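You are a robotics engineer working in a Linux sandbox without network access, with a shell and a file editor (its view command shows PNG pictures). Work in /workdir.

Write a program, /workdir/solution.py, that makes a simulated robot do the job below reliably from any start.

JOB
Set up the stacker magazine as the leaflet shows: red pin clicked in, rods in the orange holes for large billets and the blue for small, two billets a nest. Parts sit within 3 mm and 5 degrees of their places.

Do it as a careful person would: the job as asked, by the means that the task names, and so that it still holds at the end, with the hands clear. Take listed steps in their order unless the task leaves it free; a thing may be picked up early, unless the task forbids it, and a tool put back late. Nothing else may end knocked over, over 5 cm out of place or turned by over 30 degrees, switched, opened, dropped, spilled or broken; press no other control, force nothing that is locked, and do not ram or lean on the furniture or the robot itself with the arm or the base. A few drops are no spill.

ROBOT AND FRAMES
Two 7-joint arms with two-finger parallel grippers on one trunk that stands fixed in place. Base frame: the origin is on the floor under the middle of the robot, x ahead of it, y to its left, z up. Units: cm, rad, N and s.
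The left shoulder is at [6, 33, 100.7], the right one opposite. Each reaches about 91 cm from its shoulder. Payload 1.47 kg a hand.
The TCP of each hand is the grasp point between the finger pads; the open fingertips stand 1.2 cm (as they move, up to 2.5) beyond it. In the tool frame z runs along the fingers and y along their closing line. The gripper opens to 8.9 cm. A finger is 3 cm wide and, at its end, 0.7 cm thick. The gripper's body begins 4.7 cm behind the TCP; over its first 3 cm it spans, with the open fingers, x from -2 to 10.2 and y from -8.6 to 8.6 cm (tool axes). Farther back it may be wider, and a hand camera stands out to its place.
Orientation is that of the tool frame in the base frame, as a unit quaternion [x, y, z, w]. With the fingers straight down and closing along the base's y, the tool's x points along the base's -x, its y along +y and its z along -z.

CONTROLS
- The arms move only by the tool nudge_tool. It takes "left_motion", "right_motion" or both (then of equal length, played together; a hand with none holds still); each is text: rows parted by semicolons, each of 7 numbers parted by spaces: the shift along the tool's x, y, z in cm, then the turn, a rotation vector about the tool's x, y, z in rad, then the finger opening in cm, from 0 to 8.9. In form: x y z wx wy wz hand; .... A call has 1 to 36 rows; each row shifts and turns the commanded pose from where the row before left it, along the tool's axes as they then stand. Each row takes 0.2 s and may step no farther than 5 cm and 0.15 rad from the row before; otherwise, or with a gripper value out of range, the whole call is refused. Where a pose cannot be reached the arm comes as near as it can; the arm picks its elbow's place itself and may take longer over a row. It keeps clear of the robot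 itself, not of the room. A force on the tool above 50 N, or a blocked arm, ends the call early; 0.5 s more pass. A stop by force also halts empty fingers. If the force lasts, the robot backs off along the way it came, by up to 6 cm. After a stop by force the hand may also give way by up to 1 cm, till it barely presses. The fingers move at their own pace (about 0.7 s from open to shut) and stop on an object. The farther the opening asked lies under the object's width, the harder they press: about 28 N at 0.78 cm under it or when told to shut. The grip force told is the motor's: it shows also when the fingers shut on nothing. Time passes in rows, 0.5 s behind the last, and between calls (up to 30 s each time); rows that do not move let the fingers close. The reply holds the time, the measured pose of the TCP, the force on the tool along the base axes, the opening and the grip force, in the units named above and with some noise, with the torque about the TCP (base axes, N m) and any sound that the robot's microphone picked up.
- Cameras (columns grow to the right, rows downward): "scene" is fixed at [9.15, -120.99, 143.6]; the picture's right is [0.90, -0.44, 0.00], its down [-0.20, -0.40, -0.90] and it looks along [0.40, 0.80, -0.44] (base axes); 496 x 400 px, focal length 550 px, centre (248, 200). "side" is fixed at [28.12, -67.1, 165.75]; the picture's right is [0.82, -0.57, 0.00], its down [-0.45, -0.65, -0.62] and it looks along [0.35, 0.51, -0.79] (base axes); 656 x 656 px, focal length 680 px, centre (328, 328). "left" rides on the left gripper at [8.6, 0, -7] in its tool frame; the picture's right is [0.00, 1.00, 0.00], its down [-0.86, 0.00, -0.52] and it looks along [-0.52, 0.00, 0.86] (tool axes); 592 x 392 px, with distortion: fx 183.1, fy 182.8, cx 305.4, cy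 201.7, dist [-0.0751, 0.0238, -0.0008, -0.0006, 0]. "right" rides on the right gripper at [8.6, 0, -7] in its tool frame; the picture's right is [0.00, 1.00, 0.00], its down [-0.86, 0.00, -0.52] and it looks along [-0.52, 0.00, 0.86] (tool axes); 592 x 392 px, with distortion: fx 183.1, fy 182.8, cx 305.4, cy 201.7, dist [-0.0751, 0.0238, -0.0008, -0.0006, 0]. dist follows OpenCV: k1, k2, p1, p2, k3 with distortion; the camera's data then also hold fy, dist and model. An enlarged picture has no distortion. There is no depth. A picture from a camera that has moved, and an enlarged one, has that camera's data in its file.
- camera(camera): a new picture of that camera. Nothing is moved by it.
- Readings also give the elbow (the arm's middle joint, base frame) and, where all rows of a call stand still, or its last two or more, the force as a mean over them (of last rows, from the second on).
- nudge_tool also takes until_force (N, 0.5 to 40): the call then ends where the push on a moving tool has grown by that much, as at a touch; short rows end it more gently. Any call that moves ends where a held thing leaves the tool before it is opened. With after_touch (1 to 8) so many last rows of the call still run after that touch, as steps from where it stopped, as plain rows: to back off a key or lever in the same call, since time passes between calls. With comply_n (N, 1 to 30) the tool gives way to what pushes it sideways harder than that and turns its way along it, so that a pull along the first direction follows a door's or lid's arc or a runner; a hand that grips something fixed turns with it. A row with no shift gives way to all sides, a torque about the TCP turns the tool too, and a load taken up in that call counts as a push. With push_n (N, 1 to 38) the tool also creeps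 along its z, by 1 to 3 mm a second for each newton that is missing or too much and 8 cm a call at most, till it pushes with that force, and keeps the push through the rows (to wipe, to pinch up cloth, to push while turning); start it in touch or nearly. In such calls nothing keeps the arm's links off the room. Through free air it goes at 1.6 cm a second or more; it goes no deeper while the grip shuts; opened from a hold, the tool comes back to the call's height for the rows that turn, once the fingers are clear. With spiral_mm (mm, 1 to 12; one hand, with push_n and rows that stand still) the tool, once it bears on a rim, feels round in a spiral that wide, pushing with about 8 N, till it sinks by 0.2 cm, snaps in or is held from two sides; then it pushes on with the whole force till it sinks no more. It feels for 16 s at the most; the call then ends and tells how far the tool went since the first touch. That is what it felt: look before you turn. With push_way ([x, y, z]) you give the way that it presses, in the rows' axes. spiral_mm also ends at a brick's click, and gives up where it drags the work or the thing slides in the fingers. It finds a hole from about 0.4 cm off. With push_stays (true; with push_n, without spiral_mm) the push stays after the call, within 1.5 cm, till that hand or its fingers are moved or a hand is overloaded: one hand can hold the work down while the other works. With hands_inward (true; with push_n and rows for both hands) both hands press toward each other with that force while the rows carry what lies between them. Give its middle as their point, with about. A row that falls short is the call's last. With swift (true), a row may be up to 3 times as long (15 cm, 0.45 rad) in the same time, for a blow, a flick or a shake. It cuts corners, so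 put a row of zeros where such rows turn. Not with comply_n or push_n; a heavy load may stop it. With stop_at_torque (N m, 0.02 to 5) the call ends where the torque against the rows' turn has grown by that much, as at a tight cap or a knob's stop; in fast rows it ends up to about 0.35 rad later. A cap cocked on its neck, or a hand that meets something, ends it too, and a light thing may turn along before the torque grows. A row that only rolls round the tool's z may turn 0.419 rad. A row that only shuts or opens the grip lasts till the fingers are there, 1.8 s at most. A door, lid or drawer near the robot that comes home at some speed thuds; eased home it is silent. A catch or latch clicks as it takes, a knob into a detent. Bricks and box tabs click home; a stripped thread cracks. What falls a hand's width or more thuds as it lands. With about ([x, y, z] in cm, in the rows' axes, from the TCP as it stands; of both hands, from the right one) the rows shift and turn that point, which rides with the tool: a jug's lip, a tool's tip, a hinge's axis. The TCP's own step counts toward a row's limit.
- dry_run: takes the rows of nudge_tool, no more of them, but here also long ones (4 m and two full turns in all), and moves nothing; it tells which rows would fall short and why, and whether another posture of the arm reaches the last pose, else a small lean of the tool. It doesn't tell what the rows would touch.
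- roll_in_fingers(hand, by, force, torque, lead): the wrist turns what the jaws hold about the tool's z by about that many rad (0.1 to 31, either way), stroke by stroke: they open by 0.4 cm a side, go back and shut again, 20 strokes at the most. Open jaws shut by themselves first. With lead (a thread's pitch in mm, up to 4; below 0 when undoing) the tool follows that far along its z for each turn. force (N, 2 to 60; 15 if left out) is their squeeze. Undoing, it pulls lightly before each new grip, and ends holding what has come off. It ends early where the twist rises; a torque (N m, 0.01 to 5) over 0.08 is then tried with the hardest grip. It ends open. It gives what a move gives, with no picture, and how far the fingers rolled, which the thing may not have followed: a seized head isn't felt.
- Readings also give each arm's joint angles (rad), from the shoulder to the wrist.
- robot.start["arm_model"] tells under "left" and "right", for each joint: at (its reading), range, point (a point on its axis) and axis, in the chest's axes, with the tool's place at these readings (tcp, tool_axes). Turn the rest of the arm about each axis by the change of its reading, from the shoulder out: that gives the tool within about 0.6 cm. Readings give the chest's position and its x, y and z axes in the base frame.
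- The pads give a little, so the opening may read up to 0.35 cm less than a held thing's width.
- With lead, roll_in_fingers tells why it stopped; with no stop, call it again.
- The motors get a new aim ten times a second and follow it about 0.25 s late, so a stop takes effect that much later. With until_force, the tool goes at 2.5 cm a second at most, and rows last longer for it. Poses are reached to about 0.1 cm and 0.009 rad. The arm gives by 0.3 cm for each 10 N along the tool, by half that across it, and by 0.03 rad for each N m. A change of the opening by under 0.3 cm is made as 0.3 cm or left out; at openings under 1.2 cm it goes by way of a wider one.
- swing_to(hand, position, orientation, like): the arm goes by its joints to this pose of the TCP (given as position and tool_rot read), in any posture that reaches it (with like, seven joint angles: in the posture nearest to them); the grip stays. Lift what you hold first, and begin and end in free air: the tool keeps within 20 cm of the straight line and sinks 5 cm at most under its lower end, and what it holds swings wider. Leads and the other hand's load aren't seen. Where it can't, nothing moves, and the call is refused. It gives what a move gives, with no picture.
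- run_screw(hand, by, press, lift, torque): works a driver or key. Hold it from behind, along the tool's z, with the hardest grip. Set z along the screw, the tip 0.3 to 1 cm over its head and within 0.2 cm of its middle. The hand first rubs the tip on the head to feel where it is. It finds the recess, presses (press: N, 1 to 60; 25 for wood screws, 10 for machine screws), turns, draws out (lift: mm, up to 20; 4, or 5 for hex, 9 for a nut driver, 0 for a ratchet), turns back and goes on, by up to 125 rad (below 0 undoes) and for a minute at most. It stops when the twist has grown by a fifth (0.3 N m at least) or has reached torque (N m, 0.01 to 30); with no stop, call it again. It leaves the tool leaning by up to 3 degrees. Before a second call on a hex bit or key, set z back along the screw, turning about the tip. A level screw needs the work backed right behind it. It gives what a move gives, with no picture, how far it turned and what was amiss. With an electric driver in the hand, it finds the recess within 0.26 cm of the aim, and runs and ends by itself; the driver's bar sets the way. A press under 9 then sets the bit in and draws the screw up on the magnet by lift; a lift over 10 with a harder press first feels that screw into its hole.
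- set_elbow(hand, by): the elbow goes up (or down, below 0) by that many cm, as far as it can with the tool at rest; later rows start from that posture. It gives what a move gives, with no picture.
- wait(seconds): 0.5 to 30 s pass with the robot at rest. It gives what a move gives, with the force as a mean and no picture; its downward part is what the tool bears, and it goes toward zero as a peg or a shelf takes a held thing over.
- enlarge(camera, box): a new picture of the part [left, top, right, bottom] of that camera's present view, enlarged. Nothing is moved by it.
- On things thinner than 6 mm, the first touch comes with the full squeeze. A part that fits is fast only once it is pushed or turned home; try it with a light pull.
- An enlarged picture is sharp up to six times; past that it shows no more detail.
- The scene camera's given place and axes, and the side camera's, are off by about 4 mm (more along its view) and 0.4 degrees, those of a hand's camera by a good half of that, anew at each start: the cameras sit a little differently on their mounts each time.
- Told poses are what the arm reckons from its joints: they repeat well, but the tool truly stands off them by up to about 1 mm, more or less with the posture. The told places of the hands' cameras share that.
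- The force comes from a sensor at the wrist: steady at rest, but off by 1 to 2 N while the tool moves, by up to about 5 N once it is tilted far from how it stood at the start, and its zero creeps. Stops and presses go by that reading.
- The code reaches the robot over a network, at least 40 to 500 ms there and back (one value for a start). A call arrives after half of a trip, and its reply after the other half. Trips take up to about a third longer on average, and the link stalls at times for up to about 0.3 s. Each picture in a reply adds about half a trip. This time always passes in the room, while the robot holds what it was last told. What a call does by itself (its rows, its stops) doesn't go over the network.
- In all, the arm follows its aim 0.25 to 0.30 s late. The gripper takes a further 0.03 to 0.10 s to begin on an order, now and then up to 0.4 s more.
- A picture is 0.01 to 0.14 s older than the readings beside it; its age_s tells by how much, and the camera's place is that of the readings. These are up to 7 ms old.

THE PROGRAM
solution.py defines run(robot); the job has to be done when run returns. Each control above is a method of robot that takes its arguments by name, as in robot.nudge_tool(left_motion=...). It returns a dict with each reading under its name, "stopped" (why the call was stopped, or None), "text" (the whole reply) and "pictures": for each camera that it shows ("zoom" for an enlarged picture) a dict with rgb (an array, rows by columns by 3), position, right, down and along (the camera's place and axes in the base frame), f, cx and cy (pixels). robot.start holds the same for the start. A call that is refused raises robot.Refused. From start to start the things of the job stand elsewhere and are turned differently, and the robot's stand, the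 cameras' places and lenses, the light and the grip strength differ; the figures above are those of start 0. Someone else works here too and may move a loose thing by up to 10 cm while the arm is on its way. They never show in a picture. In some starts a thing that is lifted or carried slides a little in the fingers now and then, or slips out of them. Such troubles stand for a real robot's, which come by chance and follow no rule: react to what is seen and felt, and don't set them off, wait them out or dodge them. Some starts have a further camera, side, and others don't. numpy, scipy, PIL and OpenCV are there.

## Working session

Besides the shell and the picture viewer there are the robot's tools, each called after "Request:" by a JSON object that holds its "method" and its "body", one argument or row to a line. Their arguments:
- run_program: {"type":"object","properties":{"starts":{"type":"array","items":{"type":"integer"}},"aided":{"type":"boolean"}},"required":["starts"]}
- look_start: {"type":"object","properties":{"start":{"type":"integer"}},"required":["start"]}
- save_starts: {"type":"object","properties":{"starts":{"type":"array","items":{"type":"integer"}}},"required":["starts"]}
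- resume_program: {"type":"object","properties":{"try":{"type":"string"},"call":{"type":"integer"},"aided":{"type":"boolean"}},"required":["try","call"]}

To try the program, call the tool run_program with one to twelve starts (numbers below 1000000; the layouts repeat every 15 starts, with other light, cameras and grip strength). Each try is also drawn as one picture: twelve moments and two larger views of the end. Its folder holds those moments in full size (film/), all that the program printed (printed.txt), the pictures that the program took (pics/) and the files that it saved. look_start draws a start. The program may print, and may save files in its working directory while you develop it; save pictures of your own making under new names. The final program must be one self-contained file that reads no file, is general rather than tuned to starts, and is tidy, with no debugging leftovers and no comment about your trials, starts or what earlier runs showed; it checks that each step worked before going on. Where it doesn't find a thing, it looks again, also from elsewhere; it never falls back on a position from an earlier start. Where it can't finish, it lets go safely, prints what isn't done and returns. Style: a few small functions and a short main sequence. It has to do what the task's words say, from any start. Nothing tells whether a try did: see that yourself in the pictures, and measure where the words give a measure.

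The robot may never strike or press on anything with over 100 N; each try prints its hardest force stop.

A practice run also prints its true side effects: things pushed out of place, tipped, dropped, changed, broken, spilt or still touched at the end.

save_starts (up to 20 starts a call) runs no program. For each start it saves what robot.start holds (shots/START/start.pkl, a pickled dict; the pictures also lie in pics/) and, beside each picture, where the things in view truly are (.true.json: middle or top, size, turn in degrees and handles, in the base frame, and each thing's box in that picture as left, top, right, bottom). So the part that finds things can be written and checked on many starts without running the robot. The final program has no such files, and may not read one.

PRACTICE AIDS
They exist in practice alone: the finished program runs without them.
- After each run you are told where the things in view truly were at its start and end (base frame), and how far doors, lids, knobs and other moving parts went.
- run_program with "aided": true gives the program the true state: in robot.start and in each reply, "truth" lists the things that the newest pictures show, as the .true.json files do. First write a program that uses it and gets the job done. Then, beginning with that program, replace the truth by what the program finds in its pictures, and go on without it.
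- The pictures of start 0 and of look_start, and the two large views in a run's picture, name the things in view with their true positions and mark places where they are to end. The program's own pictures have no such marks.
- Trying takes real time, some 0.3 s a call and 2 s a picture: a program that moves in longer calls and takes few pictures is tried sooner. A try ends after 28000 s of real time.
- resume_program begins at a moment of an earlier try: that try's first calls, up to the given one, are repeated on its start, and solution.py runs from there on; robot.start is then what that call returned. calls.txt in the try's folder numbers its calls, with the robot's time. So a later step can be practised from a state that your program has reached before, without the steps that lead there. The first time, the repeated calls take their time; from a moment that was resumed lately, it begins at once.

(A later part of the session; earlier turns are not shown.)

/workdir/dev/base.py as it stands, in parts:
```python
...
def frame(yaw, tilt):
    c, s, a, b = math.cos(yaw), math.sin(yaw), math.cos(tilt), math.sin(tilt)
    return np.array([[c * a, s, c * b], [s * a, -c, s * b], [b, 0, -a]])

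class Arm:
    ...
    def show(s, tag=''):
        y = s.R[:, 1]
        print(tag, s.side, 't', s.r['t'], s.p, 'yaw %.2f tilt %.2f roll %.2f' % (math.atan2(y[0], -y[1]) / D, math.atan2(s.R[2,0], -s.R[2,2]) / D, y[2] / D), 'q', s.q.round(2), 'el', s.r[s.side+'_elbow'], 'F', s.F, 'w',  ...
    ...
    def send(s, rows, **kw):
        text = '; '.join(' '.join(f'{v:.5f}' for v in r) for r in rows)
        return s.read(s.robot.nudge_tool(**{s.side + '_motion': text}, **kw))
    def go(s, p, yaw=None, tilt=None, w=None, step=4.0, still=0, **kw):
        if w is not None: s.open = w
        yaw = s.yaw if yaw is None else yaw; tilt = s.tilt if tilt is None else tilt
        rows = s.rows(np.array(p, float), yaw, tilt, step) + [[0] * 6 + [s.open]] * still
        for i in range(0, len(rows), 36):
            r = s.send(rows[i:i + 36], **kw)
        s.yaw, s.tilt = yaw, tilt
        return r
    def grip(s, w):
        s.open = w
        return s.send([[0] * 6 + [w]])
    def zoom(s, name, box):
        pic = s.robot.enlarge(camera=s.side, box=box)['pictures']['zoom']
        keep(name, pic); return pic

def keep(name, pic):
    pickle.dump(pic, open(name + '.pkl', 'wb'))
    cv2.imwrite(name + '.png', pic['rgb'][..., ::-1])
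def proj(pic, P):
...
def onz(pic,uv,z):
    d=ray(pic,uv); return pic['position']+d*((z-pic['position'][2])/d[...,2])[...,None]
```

View /workdir/tmp/a.png

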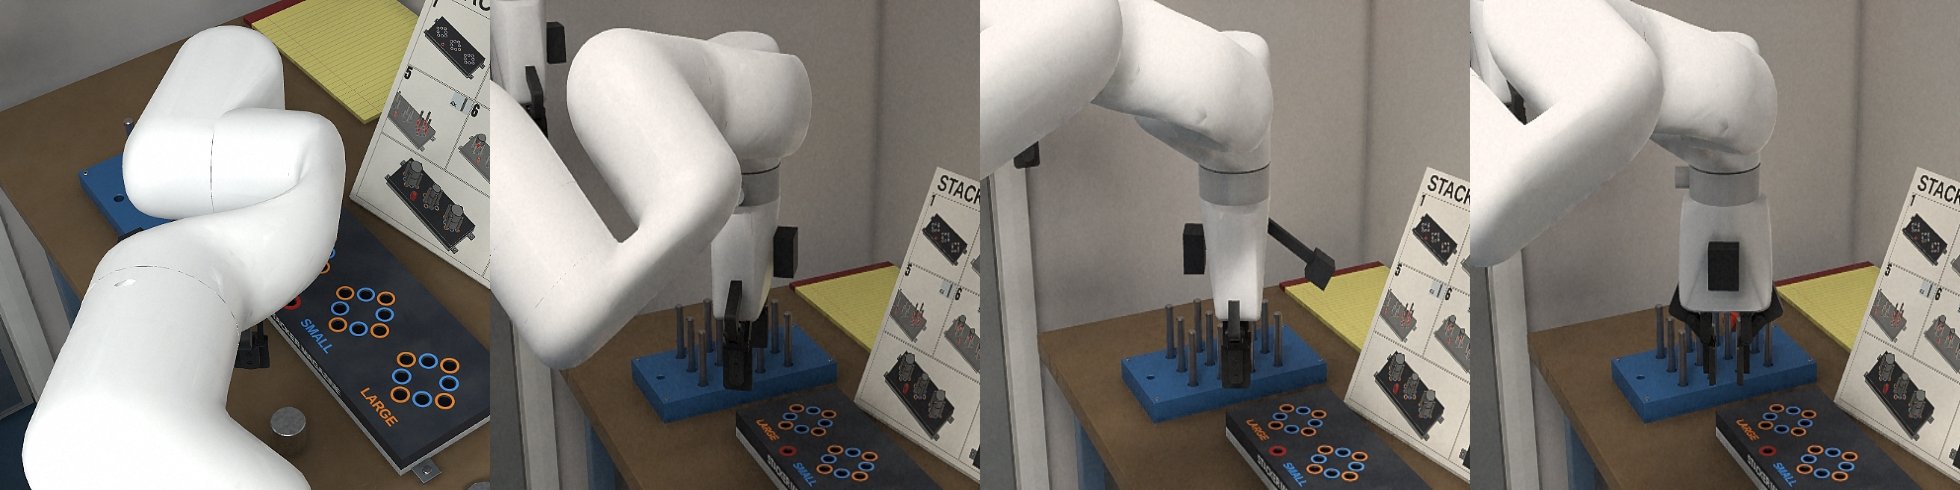

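View /workdir/tmp/b.png

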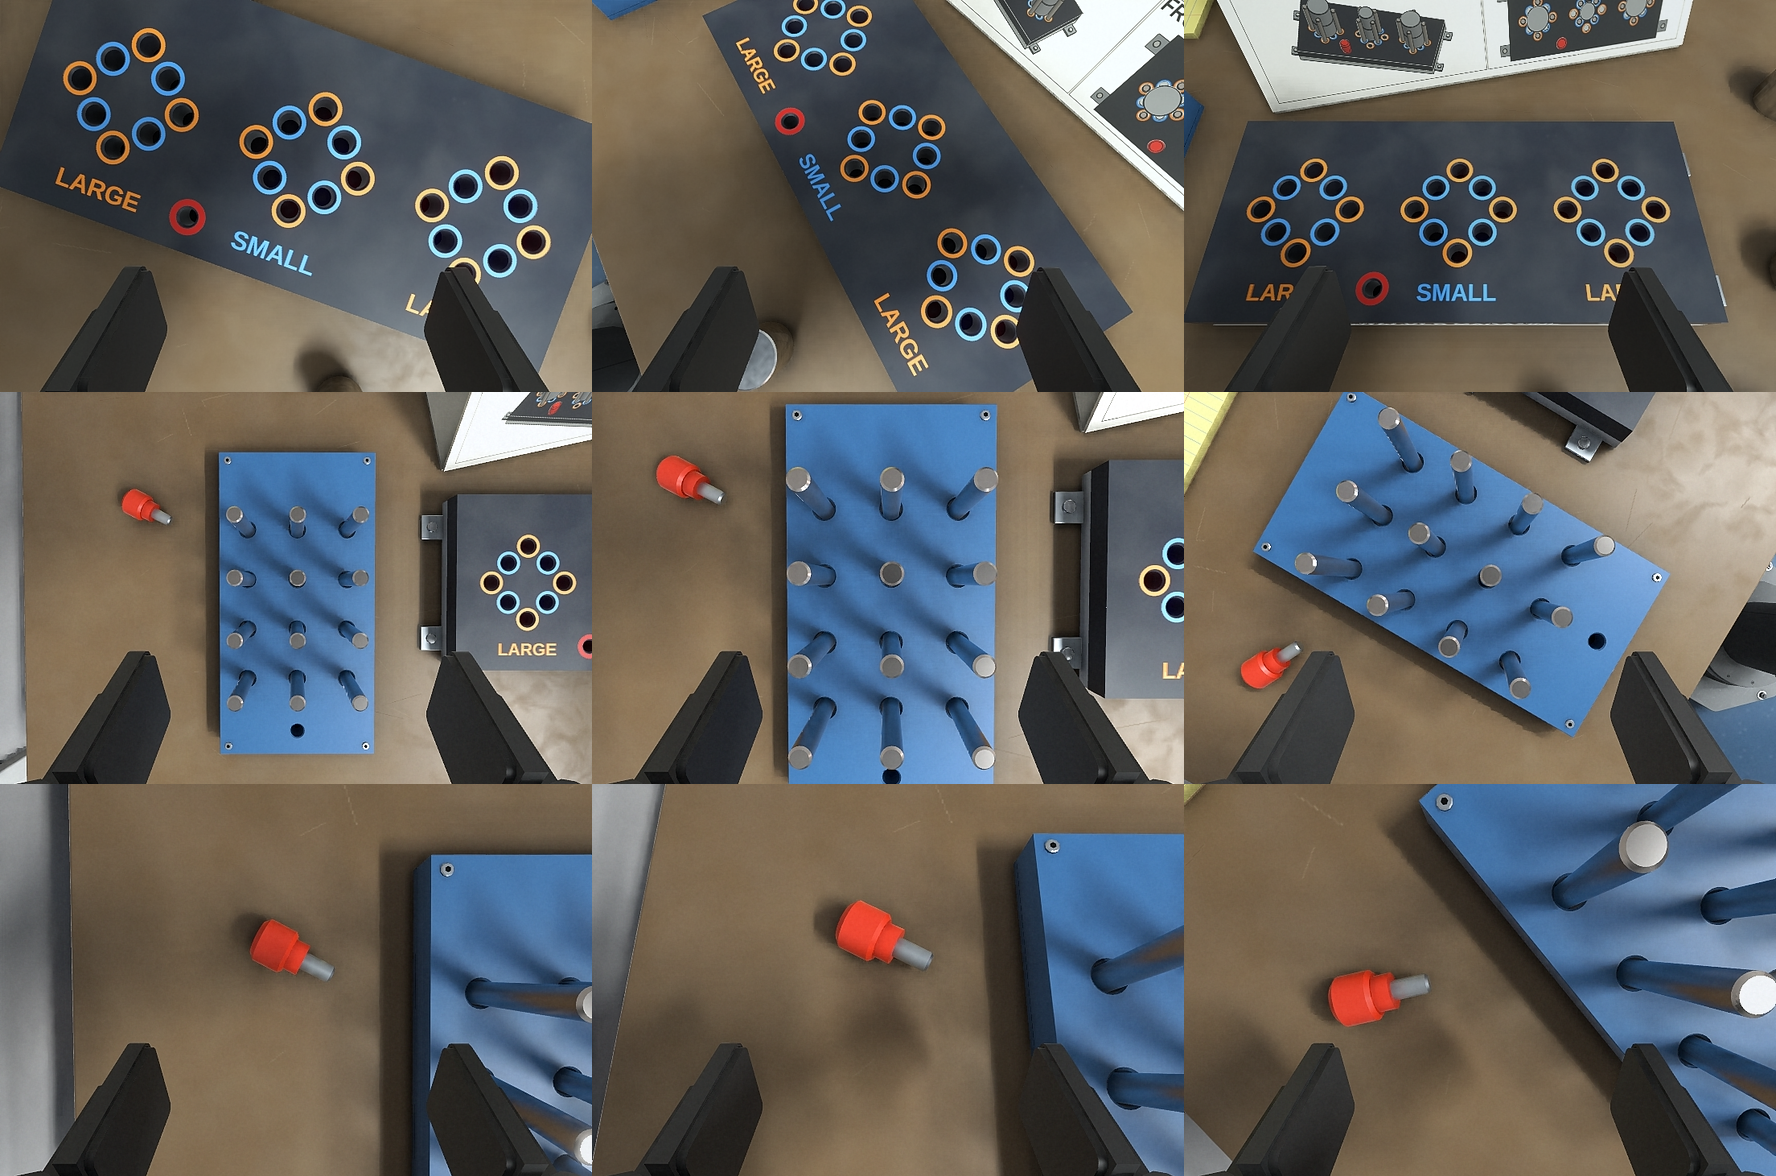

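```bash
cd /workdir; cat > dev/m2.py <<'EOF'
import sys; sys.path.insert(0,'dev')
from base import *
from scipy.optimize import least_squares
from scipy.ndimage import map_coordinates
def sample(img, uv): return map_coordinates(img,[uv[...,1],uv[...,0]],order=1,cval=np.nan)
def ring(pic, c, z, red=False):
    V=pic['rgb'].max(2).astype(float)
    a=np.linspace(0,2*np.pi,48,endpoint=False); e=np.c_[np.cos(a),np.sin(a)]
    c=np.array(c,float)
    for it in range(4):
        rr=np.arange(0.85,1.6,0.02)
        P=c+e[:,None]*rr[None,:,None]; P=np.dstack([P,np.full(P.shape[:2],z)])
        s=sample(V,proj(pic,P))
        if np.isnan(s).any(): return None
        g=-np.gradient(cv2.GaussianBlur(s,(9,1),2),axis=1); k=g.argmax(1); r=rr[k]
        A=np.c_[e,np.ones(48)]
        f=least_squares(lambda x:A@x-r,[0,0,1.1],loss='cauchy',f_scale=0.03); c+=f.x[:2]
    if np.percentile(np.abs(f.fun),85)>0.05: return None
    return c,f.x[2]
offs=[(3.35,0),(-3.35,0),(0,3.35),(0,-3.35),(1.8,1.8),(1.8,-1.8),(-1.8,1.8),(-1.8,-1.8)]
M=np.array([[72+a,-8.45+n+b] for n in (11.6,0,-11.6) for a,b in offs]+[[66,-2.7]])
def corr(pic,x):
    A=np.c_[pic['right'],pic['down'],pic['along']]; q=dict(pic)
    q['position']=pic['position']+A@x[:3]; B=A@Rot.from_rotvec(x[3:6]).as_matrix()
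    q['right'],q['down'],q['along']=B.T; q['cx']=pic['cx']+x[6]; q['cy']=pic['cy']+x[7]; return q
obs=[]
pics={n:pickle.load(open(f'runs/003_start0/{n}.pkl','rb')) for n in [f'R{i}' for i in range(7)]+[f'L{i}' for i in range(8)]}
for n,p in pics.items():
    k=0;rs=[]
    for i,m in enumerate(M):
        r=ring(p,m,77.2)
        if r is not None: obs.append((n,i,proj(p,[*r[0],77.2]))); k+=1; rs.append(r[1])
    print(n,k,np.round(np.median(rs),3) if k else '', end='; ')
print()
def f(x):
    X=x[16:].reshape(-1,3); C={n:corr(p,x[:8] if n[0]=='R' else x[8:16]) for n,p in pics.items()}
    return np.concatenate([proj(C[n],X[i])-uv for n,i,uv in obs]+[x[6:8]*100,x[14:16]*100])
s=least_squares(f,np.r_[np.zeros(16),np.c_[M,np.full(25,77.2)].ravel()],loss='soft_l1')
print(s.x[:8].round(4),s.x[8:16].round(4),np.sqrt(np.mean(s.fun**2)))
X=s.x[16:].reshape(-1,3)
for n in range(3):
    Y=X[8*n:8*n+8]; print(Y.mean(0), np.linalg.norm(Y[:,:2]-Y.mean(0)[:2],axis=1), Y[:,2])
print(X[24])
r=s.fun[:-4].reshape(-1,2)
for n in pics:
    m=[o[0]==n for o in obs]
    if any(m): print(n,r[m].mean(0).round(2),r[m].std(0).round(2),end=' | ')
pickle.dump({n:corr(p,s.x[:8] if n[0]=='R' else s.x[8:16]) for n,p in {**pics,**{n:pickle.load(open(f'runs/003_start0/{n}.pkl','rb')) for n in ['L8','L9','L10']}}.items()},open('tmp/cal003.pkl','wb'))
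EOF
python3 dev/m2.py; python3 -c "
import pickle
p=pickle.load(open('/workdir/runs/003_start0/L0.pkl','rb')); print({k:v for k,v in p.items() if k!='rgb'}, p['rgb'].shape)"
```

```text
R0 25 1.05; R1 24 1.05; R2 20 1.049; R3 21 1.05; R4 25 1.048; R5 18 1.054; R6 25 1.06; L0 25 1.055; L1 20 1.054; L2 19 1.053; L3 25 1.051; L4 17 1.053; L5 8 1.053; L6 1 1.054; L7 0 ; 
[ 0.049 -0.38   0.397 -0.006 -0.001  0.003 -0.     0.   ] [-0.155  0.075  0.546 -0.002  0.003  0.003 -0.     0.   ] 0.7034853153374834
[72.045  2.956 77.177] [3.289 3.306 3.317 3.304 2.506 2.529 2.52  2.511] [77.183 77.186 77.127 77.188 77.17  77.196 77.185 77.18 ]
[71.998 -8.485 77.261] [3.277 3.295 3.288 3.298 2.512 2.51  2.509 2.502] [77.293 77.236 77.257 77.262 77.275 77.278 77.243 77.245]
[ 71.961 -19.932  77.212] [3.283 3.3   3.304 3.321 2.534 2.511 2.513 2.513] [77.264 77.173 77.207 77.209 77.209 77.23  77.193 77.209]
[66.255 -2.745 77.214]
R0 [ 0.07 -0.43] [0.12 0.12] | R1 [ 0.19 -0.14] [0.2  0.12] | R2 [0.07 0.47] [0.12 0.11] | R3 [-0.32 -0.58] [0.33 0.06] | R4 [0.27 0.1 ] [0.27 0.18] | R5 [0.4  0.14] [0.13 0.38] | R6 [-0.77  0.52] [0.48 0.37] | L0 [-0.24  0.45] [0.08 0.06] | L1 [-0.5   0.67] [0.31 0.1 ] | L2 [ 1.67 -0.18] [0.09 0.31] | L3 [-1.36 -0.03] [0.5  0.11] | L4 [ 1.51 -1.2 ] [0.23 0.13] | L5 [ 0.78 -0.69] [0.19 0.11] | L6 [ 0.38 -0.99] [0. 0.] | {'position': array([ 69.39,  -5.91, 108.42]), 'right': array([-0.5007, -0.8655, -0.0026]), 'down': array([-0.8655,  0.5007,  0.0154]), 'along': array([-0.012 ,  0.01  , -0.9999]), 'f': 339.2, 'cx': 296.1, 'cy': 199.1, 'age_s': 0.046} (393, 592, 3)
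```

```bash
cd /workdir; cat > dev/m3.py <<'EOF'
import sys; sys.path.insert(0,'dev')
from base import *
from scipy.optimize import least_squares
C=pickle.load(open('tmp/cal003.pkl','rb'))
def top(pic,x0,x1,y0,y1,z,k):
    X,Y=np.meshgrid(np.arange(x1,x0,-1/k),np.arange(y1,y0,-1/k),indexing='ij')
    uv=proj(pic,np.dstack([X,Y,np.full_like(X,z)])).astype(np.float32)
    im=cv2.remap(pic['rgb'],uv[...,0],uv[...,1],cv2.INTER_CUBIC)
    st=1 if k>40 else 5
    for x in range(int(x0)+1,int(x1)+1):
        if x%st==0: cv2.line(im,(0,int((x1-x)*k)),(12,int((x1-x)*k)),(255,255,0)); cv2.putText(im,str(x),(14,int((x1-x)*k)+4),0,0.4,(255,255,0))
    for y in range(int(y0)+1,int(y1)+1):
        if y%st==0: cv2.line(im,(int((y1-y)*k),0),(int((y1-y)*k),12),(255,255,0)); cv2.putText(im,str(y),(int((y1-y)*k)-8,24),0,0.4,(255,255,0))
    return im
def tri(o):
    s=least_squares(lambda X:np.concatenate([proj(C[n],X)-np.array(u) for n,u in o]),[70,20,76]); return s.x.round(2), np.abs(s.fun).max().round(1)
print('spare',tri([('L5',(297,338)),('L7',(413.5,248.5))]))
print('screw far left',tri([('L5',(227.5,68.5)),('L6',(204,23)),('L8',(447,85.5)),('L9',(460,62.5)),('L10',(260,18))]))
print('screw near right',tri([('L5',(366,354)),('L7',(473,185))]))
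print('screw near left',tri([('L5',(228.5,354)),('L7',(386,332))]))
print('screw far right',tri([('L5',(367,68.5)),('L6',(394,23)),('L7',(168,5))]))
print('rack corners',onz(C['L5'],np.array([(219,60),(376,60),(374,361),(220,361)]),76.6))
print('plate corners',onz(C['R4'],np.array([(64,121),(490,122),(543,322),(2,323)]),77.2))
a=[top(C[n],73.5,80.5,34,41,75.2,90) for n in ('L8','L9','L10')]
cv2.imwrite('tmp/a.png',np.hstack(a)[...,::-1])
EOF
python3 dev/m3.py
```

```text
spare (array([58.34, 23.98, 76.49]), np.float64(0.2))
screw far left (array([83.32, 30.38, 76.35]), np.float64(1.1))
screw near right (array([56.58, 17.45, 75.85]), np.float64(1.0))
screw near left (array([58.15, 29.84, 79.24]), np.float64(0.5))
screw far right (array([83.19, 17.51, 76.61]), np.float64(0.8))
rack corners [[83.963 30.999 76.6  ]
 [83.951 16.656 76.6  ]
 [56.178 16.818 76.6  ]
 [56.268 31.107 76.6  ]]
plate corners [[ 79.978   9.318  77.2  ]
 [ 79.78  -26.412  77.2  ]
 [ 63.984 -26.31   77.2  ]
 [ 64.045   9.175  77.2  ]]
```

View /workdir/tmp/a.png

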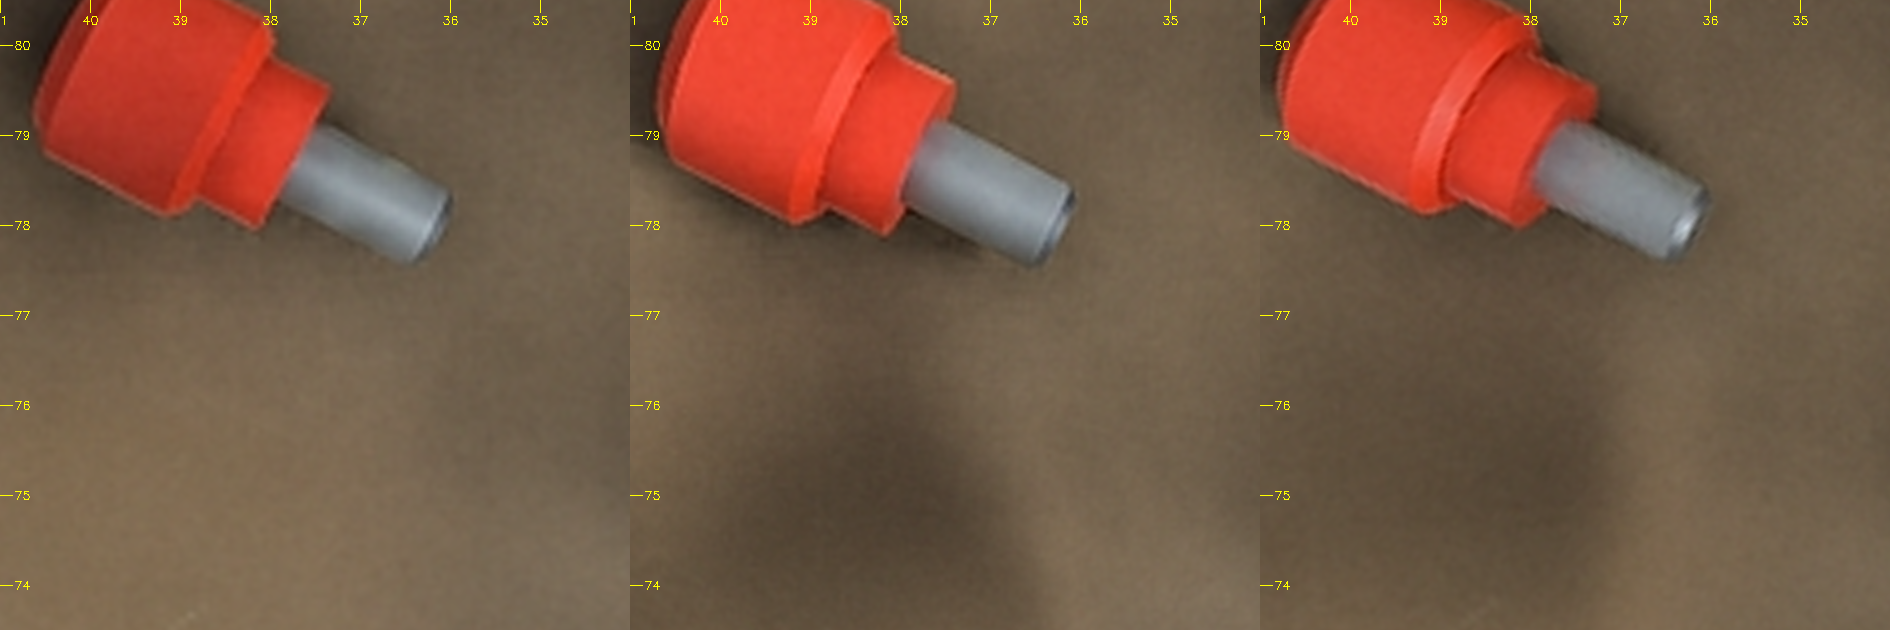

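```bash
cd /workdir; cat dev/base.py > solution.py; cat >> solution.py <<'EOF'
B = [155, 100, 455, 300]
def tcp(point, yaw, tilt, depth=1.0):
    return np.array(point, float) - depth * frame(yaw, tilt)[:, 2]
def shot(robot, name, P, half, cam='side'):
    pic = robot.start['pictures'][cam]
    u, v = proj(pic, P); h = pic['f'] * half / np.linalg.norm(np.array(P) - pic['position'])
    keep(name, robot.enlarge(camera=cam, box=[int(u-h), max(0,int(v-h)), int(u+h), int(v+h)])['pictures']['zoom'])
def run(robot):
    L, R = Arm(robot, 'left'), Arm(robot, 'right')
    R.go([45,-45,105], 0, 20*D)
    L.go([60, 30, 100], 0, 0); L.go([70, 38, 92], 61*D, 20*D, w=4.6)
    u = np.array([-0.48, -0.877, 0]); head = np.array([79.7, 39.35, 75.2])
    g = tcp(head, 61*D, 20*D, 1.1)
    L.go(g + [0,0,6]); L.show('over pin')
    L.go(g, until_force=4); L.show('at pin')
    L.grip(1.4); L.show('grip'); L.zoom('p1', B)
    L.go(g + [0,0,14]); L.show('up')
    g = tcp([55, 8, 75.2], 0, 20*D, 1.1)
    L.go(g + [0,0,14], 0); L.go(g + [0,0,1.5]); L.go(g - [0,0,0.3], until_force=2); L.show('put')
    L.grip(4.6); L.go(g + [0,0,6]); L.zoom('p2', B)
    g = tcp([55.4, 8, 75.2], 0, -15*D, 0.9)
    L.go(g + [0,0,6], 0, -15*D); L.show('over'); L.go(g, until_force=4); L.show('at pin')
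    L.grip(1.4); L.show('grip'); L.zoom('p3', B)
    L.go(g + [0,0,12]); L.go([55, 5, 92], -20*D, 75*D); L.show('turned'); L.zoom('p4', B)
    g = tcp([66.25, -2.75, 77.2 + 2.2], -20*D, 75*D, 0.9)
    L.go(g + [0,0,2.4], still=2); L.show('over hole'); L.zoom('p5', B); shot(robot, 's1', [66, -2.7, 80], 8);  shot(robot, 's2', [62, -2.7, 80], 14, 'scene')
    L.go(g - [0,0,0.3], until_force=5); L.show('in')
    L.go(g - [0,0,0.6], until_force=10); L.show('in')
    L.go(g - [0,0,1.0], until_force=15); L.show('in')
    L.send([[0]*6+[1.4]]*3); L.show('rest')
    shot(robot, 's3', [66, -2.7, 80], 8)
    L.grip(4.6); L.go(L.p + [0,0,8]); L.go([55,5,96], -20*D, 30*D, w=2.8); L.show('away')
    shot(robot, 's4', [66, -2.7, 79], 8)
    for rod, hole, yaw, tilt in [((63.1,19.4), (75.33,2.95), -15, 30), ((63.1,24), (72.03+0.2,6.25), -15, 30), ((63.1,28.6), (72.03,-0.35+0.4), -20, 30), ((67.7,19.4), (68.73,2.95), -20, 30)]:
        yaw *= D; tilt *= D
        g = tcp([*rod, 81.9], yaw, tilt)
        L.go([*g[:2], 94], yaw, tilt, w=2.8); L.go(g + [0,0,4.5]); L.go(g, until_force=4); L.show('at rod')
        L.grip(0.3); L.show('grip')
        L.go(g + [0,0,11]); L.show('up')
        h = tcp([*hole, 77.2 + 7.5], yaw, tilt)
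        L.go([*h[:2], 93]); L.go(h + [0,0,0.6], still=2); L.show('over hole'); L.zoom(f'r{rod[1]}', B)
        L.go(h - [0,0,3.5], until_force=5); L.show('in')
        if L.p[2] > h[2] - 1:
            L.send([[0]*6+[0.3]]*3, push_n=10, spiral_mm=5, push_way=[float(v) for v in -L.R[2]]); L.show('spiral')
            L.go([*L.p[:2], h[2] - 3.5], until_force=5); L.show('in')
        L.grip(2.8); L.show('open'); L.go([*L.p[:2], 94])
    shot(robot, 's5', [72, 3, 80], 10)
    L.go([45, 35, 105], 0, 20*D)
    yaw, tilt = 30*D, 30*D
    for b, top in (((67.5,-35.6), 77.2), ((54.8,-40.1), 81.2)):
        g = tcp([*b, 77.3], yaw, tilt, 1.2)
        R.go([*g[:2], 94], yaw, tilt, w=7.5); R.go(g + [0,0,4.5]); R.go(g, until_force=4); R.show('at billet')
        R.grip(4.3); R.show('grip'); R.go(g + [0,0,16]); R.send([[0]*6+[4.3]]*3); R.show('up'); R.zoom('b1', B)
        h = tcp([72.03, 2.95, top + 3.3], 45*D, tilt, 1.2)
        R.go([*h[:2], 94], 45*D); R.go([*h[:2], 89.5]); R.show('over'); R.zoom('b2', B)
        R.go(h - [0,0,0.3], until_force=4); R.show('down'); shot(robot, f's6{top}', [72, 3, 82], 10)
        R.grip(6.0); R.show('open'); R.go([*R.p[:2], 96]); R.zoom('b3', B)
    R.go([45,-45,105], 0, 20*D)
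    shot(robot, 's7', [72, 3, 80], 10)
EOF
```

```text
(no output)
```

Request:
{"method": "run_program", "body": {
  "starts": [0]
}}

```text
start 0: the program ran to its end; ended at 254 s after 120 calls; force stops 0; side effects: none; picture: runs/004_start0/film.png
truly, at the start (base frame, cm): guide rod middle [63.1, 28.6, 78.9], turned -90.0 degrees; guide rod middle [63.1, 24.0, 78.9], turned -90.0 degrees; guide rod middle [63.1, 19.4, 78.9], turned -90.0 degrees; guide rod middle [67.7, 28.6, 78.9], turned -90.0 degrees; guide rod middle [67.7, 24.0, 78.9], turned -90.0 degrees; guide rod middle [67.7, 19.4, 78.9], turned -90.0 degrees; guide rod middle [72.3, 28.6, 78.9], turned -90.0 degrees; guide rod middle [72.3, 24.0, 78.9], turned -90.0 degrees; guide rod middle [72.3, 19.4, 78.9], turned -90.0 degrees; guide rod middle [76.9, 28.6, 78.9], turned -90.0 degrees; guide rod middle [76.9, 24.0, 78.9], turned -90.0 degrees; guide rod middle [76.9, 19.4, 78.9], turned -90.0 degrees; large billet middle [67.5, -35.6, 76.0], turned -75.0 degrees; small billet middle [64.2, -55.1, 76.0], turned -129.0 degrees; large billet middle [84.5, -39.7, 76.0], turned -73.0 degrees; large billet middle [54.8, -40.1, 76.0], turned 82.0 degrees
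truly, at the end (base frame, cm): guide rod middle [72.0, -0.3, 79.7], turned -83.0 degrees; guide rod middle [72.0, 6.3, 79.7], turned -89.0 degrees; guide rod middle [75.3, 3.0, 79.7], turned -90.0 degrees; guide rod middle [67.7, 28.6, 78.9], turned -90.0 degrees; guide rod middle [67.7, 24.0, 78.9], turned -90.0 degrees; guide rod middle [68.7, 3.0, 79.7], turned -103.0 degrees; guide rod middle [72.3, 28.6, 78.9], turned -90.0 degrees; guide rod middle [72.3, 24.0, 78.9], turned -90.0 degrees; guide rod middle [72.3, 19.4, 78.9], turned -90.0 degrees; guide rod middle [76.9, 28.6, 78.9], turned -90.0 degrees; guide rod middle [76.9, 24.0, 78.9], turned -90.0 degrees; guide rod middle [76.9, 19.4, 78.9], turned -90.0 degrees; large billet middle [71.9, 2.8, 79.2], turned -56.0 degrees; small billet middle [64.2, -55.1, 76.0], turned -129.0 degrees; large billet middle [84.5, -39.7, 76.0], turned -73.0 degrees; large billet middle [72.0, 2.9, 83.2], turned 98.0 degrees
et right t 210.2 [ 67.03 -35.86  78.37] yaw 29.69 tilt 30.04 roll 0.29 q [ 0.14  0.57 -0.22  1.94  1.18  0.4  -1.59] el [26.2, -31.3, 122.49] F [-0.2 -0.9  0.4] w 7.47 0.2 None []
grip right t 211.5 [ 67.01 -35.83  78.34] yaw 29.69 tilt 30.04 roll 0.29 q [ 0.14  0.57 -0.22  1.94  1.18  0.4  -1.59] el [26.2, -31.3, 122.49] F [-0.1 -0.4  0.4] w 5.16 22.1 None []
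up right t 214.3 [ 66.96 -35.87  94.34] yaw 30.15 tilt 30.03 roll 0.41 q [ 0.26  0.27 -0.4   1.94  0.72  0.63 -1.16] el [18.51, -31.8, 127.7] F [-0.3 -1.1 -2. ] w 5.16 23.1 None []
over right t 218.6 [71.66  2.52 89.45] yaw 44.97 tilt 29.78 roll 0.16 q [ 0.66  0.74 -0.26  1.4   0.57  0.58 -0.69] el [25.31, -19.7, 119.0] F [ 0.2 -0.3 -1.9] w 5.16 23.3 None []
down right t 222.2 [71.57  2.56 83.98] yaw 44.94 tilt 30.11 roll 0.03 q [ 0.63  0.81 -0.19  1.42  0.61  0.47 -0.74] el [26.7, -19.31, 117.09] F [ 0.  -0.1 -2.9] w 5.16 22.8 stopped in row 3 (right hand): the force on the tool changed by as much as was asked; the commanded pose now lies on the row's line, as far along as the tool got ["stopped in row 3 (right hand): the force on the tool changed by as much as was asked; the commanded pose now lies on the row's line, as far along as the tool got"]
open right t 223.7 [71.56  2.46 84.1 ] yaw 44.93 tilt 30.21 roll 0.07 q [ 0.62  0.81 -0.19  1.43  0.61  0.47 -0.75] el [26.72, -19.31, 117.21] F [-0.2 -0.6  0.5] w 6.0 0.0 None []
at billet right t 234.0 [ 54.22 -40.36  78.32] yaw 30.02 tilt 30.14 roll -0.08 q [ 0.3   0.33 -0.5   2.34  1.44  0.48 -1.98] el [19.91, -31.3, 127.0] F [-0.3 -0.9  0.2] w 7.53 0.1 None []
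grip right t 235.8 [ 54.25 -40.35  78.34] yaw 30.02 tilt 30.14 roll -0.08 q [ 0.31  0.33 -0.5   2.34  1.44  0.48 -1.98] el [19.91, -31.3, 127.0] F [-0.3 -1.1  0.2] w 5.16 27.7 None []
up right t 238.8 [ 54.37 -40.36  94.3 ] yaw 30.02 tilt 29.79 roll -0.17 q [ 0.35 -0.13 -0.58  2.38  0.55  0.56 -1.19] el [7.51, -35.49, 130.3] F [-0.5 -0.6 -2. ] w 5.16 27.2 None []
over right t 243.3 [71.67  2.47 89.58] yaw 44.89 tilt 29.83 roll 0.04 q [ 0.65  0.73 -0.24  1.4   0.56  0.58 -0.68] el [25.4, -19.9, 118.99] F [-0.6 -0.5 -1.5] w 5.16 27.6 None []
down right t 246.0 [71.64  2.6  85.53] yaw 44.96 tilt 30.50 roll -0.05 q [ 0.65  0.79 -0.22  1.42  0.63  0.5  -0.75] el [26.19, -19.18, 117.58] F [ 0.7 -0.6  1.3] w 5.16 27.8 None []
open right t 248.4 [71.59  2.59 85.53] yaw 45.00 tilt 30.44 roll -0.19 q [ 0.65  0.79 -0.22  1.42  0.63  0.5  -0.75] el [26.2, -19.2, 117.7] F [-0.4 -0.6  0.4] w 6.0 0.1 None []
```

```bash
cd /workdir; sed -e 's/ q \[[^]]*\] el \[[^]]*\]//' -e 's/stopped in row \([0-9]*\) ([a-z]* hand): the force on the tool changed by as much as was asked; the commanded pose now lies on the row.s line, as far along as the tool got/TOUCH/g' runs/004_start0/printed.txt | head -46 | cut -c1-330; cd runs/004_start0; python3 -c "
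import cv2,numpy as np
a=[cv2.resize(cv2.imread(f'{n}.png'),(490,490)) for n in ['s1','s2','s3','s4','s5','s677.2','s681.2','s7']]
cv2.imwrite('/workdir/tmp/a.png',np.vstack([np.hstack(a[:4]),np.hstack(a[4:])]))
a=[cv2.imread(f'{n}.png')[:392] for n in ['p1','p2','p3','p5','r19.4','r28.6','b1','b2','b3']]
cv2.imwrite('/workdir/tmp/b.png',np.vstack([np.hstack(a[i:i+3]) for i in (0,3,6)]))
"
```

```text
over pin left t 16.6 [79.49 39.07 82.2 ] yaw 60.86 tilt 20.07 roll 0.17 F [-0.1 -0.1 -0.3] w 4.56 0.2 None []
at pin left t 19.8 [79.55 39.04 76.77] yaw 60.84 tilt 20.26 roll 0.28 F [-0.4 -0.1  0.4] w 4.56 0.0 TOUCH ["TOUCH"]
grip left t 21.1 [79.57 39.05 76.95] yaw 60.74 tilt 20.27 roll 0.27 F [-0.3  0.5  2.4] w 2.49 26.9 None []
up left t 23.1 [79.55 39.05 90.  ] yaw 61.11 tilt 20.01 roll -0.36 F [-0.4  0.  -0.2] w 2.49 26.9 None []
put left t 28.7 [54.64  7.94 76.96] yaw 0.11 tilt 20.04 roll 0.02 F [-0.2  0.1  0.3] w 2.49 26.8 TOUCH ["TOUCH"]
over left t 33.3 [55.6   7.97 82.15] yaw -0.26 tilt -14.93 roll -0.20 F [-0.6  0.3  0.3] w 4.65 0.0 None []
at pin left t 36.5 [55.72  8.   76.69] yaw 0.37 tilt -15.06 roll 0.18 F [-0.6  0.4  0.8] w 4.65 0.4 TOUCH ["TOUCH"]
grip left t 37.9 [55.8   8.02 76.88] yaw 0.37 tilt -14.93 roll 0.18 F [-0.1  0.5  3. ] w 2.43 27.5 None []
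turned left t 43.2 [55.03  4.88 92.02] yaw -20.41 tilt 75.09 roll -0.29 F [-0.6 -0.1  0.2] w 2.43 27.6 None []
over hole left t 45.8 [65.51 -2.42 81.99] yaw -19.75 tilt 75.09 roll -0.38 F [-0.4 -0.2  0.4] w 2.43 27.9 None []
in left t 48.0 [65.53 -2.44 81.85] yaw -19.69 tilt 75.18 roll 0.10 F [-0.2 -0.4  0.7] w 2.43 27.2 TOUCH ["TOUCH"]
in left t 49.4 [65.58 -2.47 81.85] yaw -19.60 tilt 75.35 roll 0.14 F [-0.6 -0.5  1.9] w 2.43 28.1 TOUCH ["TOUCH"]
in left t 50.8 [65.58 -2.49 81.84] yaw -19.92 tilt 75.35 roll 0.18 F [-1.  -0.4  2. ] w 2.43 28.0 TOUCH ["TOUCH"]
rest left t 52.1 [65.48 -2.43 81.85] yaw -19.86 tilt 74.93 roll 0.16 F [-0.7 -0.1  1.1] w 2.43 27.8 None []
away left t 57.2 [54.95  5.03 95.9 ] yaw -20.00 tilt 30.22 roll -0.15 F [ 0.  -0.3  0.8] w 2.85 0.1 None []
at rod left t 62.8 [62.59 19.62 82.66] yaw -15.01 tilt 30.07 roll 0.02 F [-0.4 -0.2  0.4] w 2.85 0.1 None []
grip left t 63.9 [62.57 19.61 82.65] yaw -15.02 tilt 30.05 roll 0.13 F [-0.5 -0.4  0.5] w 1.2 22.9 None []
up left t 65.4 [62.6  19.5  93.85] yaw -14.97 tilt 29.80 roll -0.06 F [-0.1  0.2 -0.4] w 1.2 22.5 None []
over hole left t 69.7 [74.83  3.05 86.25] yaw -15.13 tilt 29.88 roll -0.35 F [-0.4  0.  -0.3] w 1.2 23.3 None []
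in left t 71.6 [74.86  3.03 85.25] yaw -15.08 tilt 29.91 roll -0.10 F [-0.4  0.  -0.4] w 1.2 22.9 TOUCH ["TOUCH"]
spiral left t 89.9 [74.51  3.13 83.34] yaw -13.78 tilt 32.06 roll 0.11 F [-1.4 -1.4  9.7] w 1.2 23.0 None ['the left tool went since the first touch: [-0.38, 0.12, -0.12]']
in left t 91.2 [74.71  3.09 83.36] yaw -14.39 tilt 31.60 roll 0.23 F [-0.7 -0.2  0.4] w 1.2 23.5 TOUCH ["TOUCH"]
open left t 93.1 [74.7   3.1  83.24] yaw -14.39 tilt 31.60 roll 0.23 F [-0.5  0.1  0.1] w 2.79 0.1 None []
at rod left t 100.5 [62.61 24.03 82.75] yaw -14.92 tilt 29.73 roll 0.20 F [-0.5 -0.2  0.4] w 2.79 0.1 None []
grip left t 102.1 [62.62 24.08 82.75] yaw -14.98 tilt 30.33 roll 0.35 F [-0.1  0.   0.6] w 1.2 24.6 None []
up left t 103.4 [62.66 24.1  93.68] yaw -15.00 tilt 29.65 roll -0.40 F [-0.3  0.2 -0.7] w 1.2 24.6 None []
over hole left t 107.4 [71.72  6.43 86.11] yaw -15.02 tilt 29.77 roll -0.31 F [-0.3 -0.5 -0.2] w 1.2 24.9 None []
in left t 109.2 [71.71  6.28 85.35] yaw -14.99 tilt 30.04 roll 0.02 F [-0.4  0.  -0.5] w 1.2 24.9 TOUCH ["TOUCH"]
spiral left t 127.8 [71.19  6.47 83.49] yaw -13.89 tilt 32.31 roll 0.04 F [ 1.1 -2.6  9.6] w 1.2 24.9 None ['the left tool went since the first touch: [-0.56, 0.14, -0.09]']
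in left t 129.0 [71.26  6.48 83.5 ] yaw -14.05 tilt 31.83 roll 0.29 F [-1.  -0.2  0.6] w 1.2 24.7 TOUCH ["TOUCH"]
open left t 130.8 [71.21  6.38 83.4 ] yaw -14.05 tilt 31.83 roll 0.29 F [-0.8 -0.2  0.3] w 2.79 0.1 None []
at rod left t 138.5 [62.52 28.69 82.71] yaw -19.89 tilt 30.11 roll -0.10 F [-0.3 -0.1  0.3] w 2.79 0.1 None []
grip left t 139.8 [62.54 28.68 82.75] yaw -19.94 tilt 29.61 roll -0.27 F [-0.2  0.3  0.6] w 1.2 25.3 None []
up left t 141.3 [62.6  28.83 93.77] yaw -19.93 tilt 30.11 roll 0.49 F [-0.4  0.3 -0.8] w 1.2 25.1 None []
over hole left t 146.0 [71.57  0.28 86.26] yaw -19.89 tilt 30.22 roll -0.12 F [-0.5  0.1 -0.5] w 1.2 24.8 None []
in left t 147.9 [71.56  0.27 85.54] yaw -19.90 tilt 30.36 roll -0.15 F [-0.8  0.5  0.9] w 1.2 24.9 TOUCH ["TOUCH"]
spiral left t 156.5 [71.45 -0.22 83.51] yaw -19.78 tilt 30.94 roll -0.22 F [-0.4 -0.1  0.6] w 1.2 24.5 stopped in row 3 (left hand): it sank and bears again, or is held from two sides; the commanded pose is now the measured one ['the left tool went since the first touch: [-0.13, -0.5, -2.02]', 'stopped in row 3 (left hand): it s
in left t 157.7 [71.45 -0.22 83.51] yaw -19.78 tilt 30.94 roll -0.22 F [-1.   0.   1.1] w 1.2 25.1 TOUCH ["TOUCH"]
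open left t 158.8 [71.44 -0.21 83.5 ] yaw -19.78 tilt 30.94 roll -0.22 F [-0.5  0.   0.3] w 2.79 0.0 None []
at rod left t 167.2 [67.15 19.59 82.73] yaw -19.67 tilt 29.77 roll 0.02 F [-0.2 -0.2  0.3] w 2.79 0.0 None []
grip left t 168.3 [67.15 19.58 82.72] yaw -19.67 tilt 29.77 roll 0.02 F [-0.3 -0.2  0.4] w 1.2 20.3 None []
up left t 169.8 [67.2  19.61 93.76] yaw -20.12 tilt 29.89 roll -0.12 F [-0.2  0.2 -0.5] w 1.2 20.0 None []
over hole left t 173.8 [68.25  3.05 86.17] yaw -19.66 tilt 29.88 roll -0.00 F [-0.1 -0.1 -0.9] w 1.2 20.3 None []
in left t 175.6 [68.28  3.07 85.31] yaw -20.25 tilt 29.65 roll 0.00 F [-0.6  0.2 -0.7] w 1.2 19.9 TOUCH ["TOUCH"]
spiral left t 193.9 [67.98  3.26 83.31] yaw -18.49 tilt 30.73 roll 0.41 F [-2.4 -1.6 10.8] w 1.2 19.7 None ['the left tool went since the first touch: [-0.3, 0.19, -0.22]']
in left t 195.2 [68.1   3.19 83.18] yaw -19.16 tilt 30.84 roll 0.21 F [-1.  -0.1 -0.8] w 1.2 20.1 TOUCH ["TOUCH"]
```

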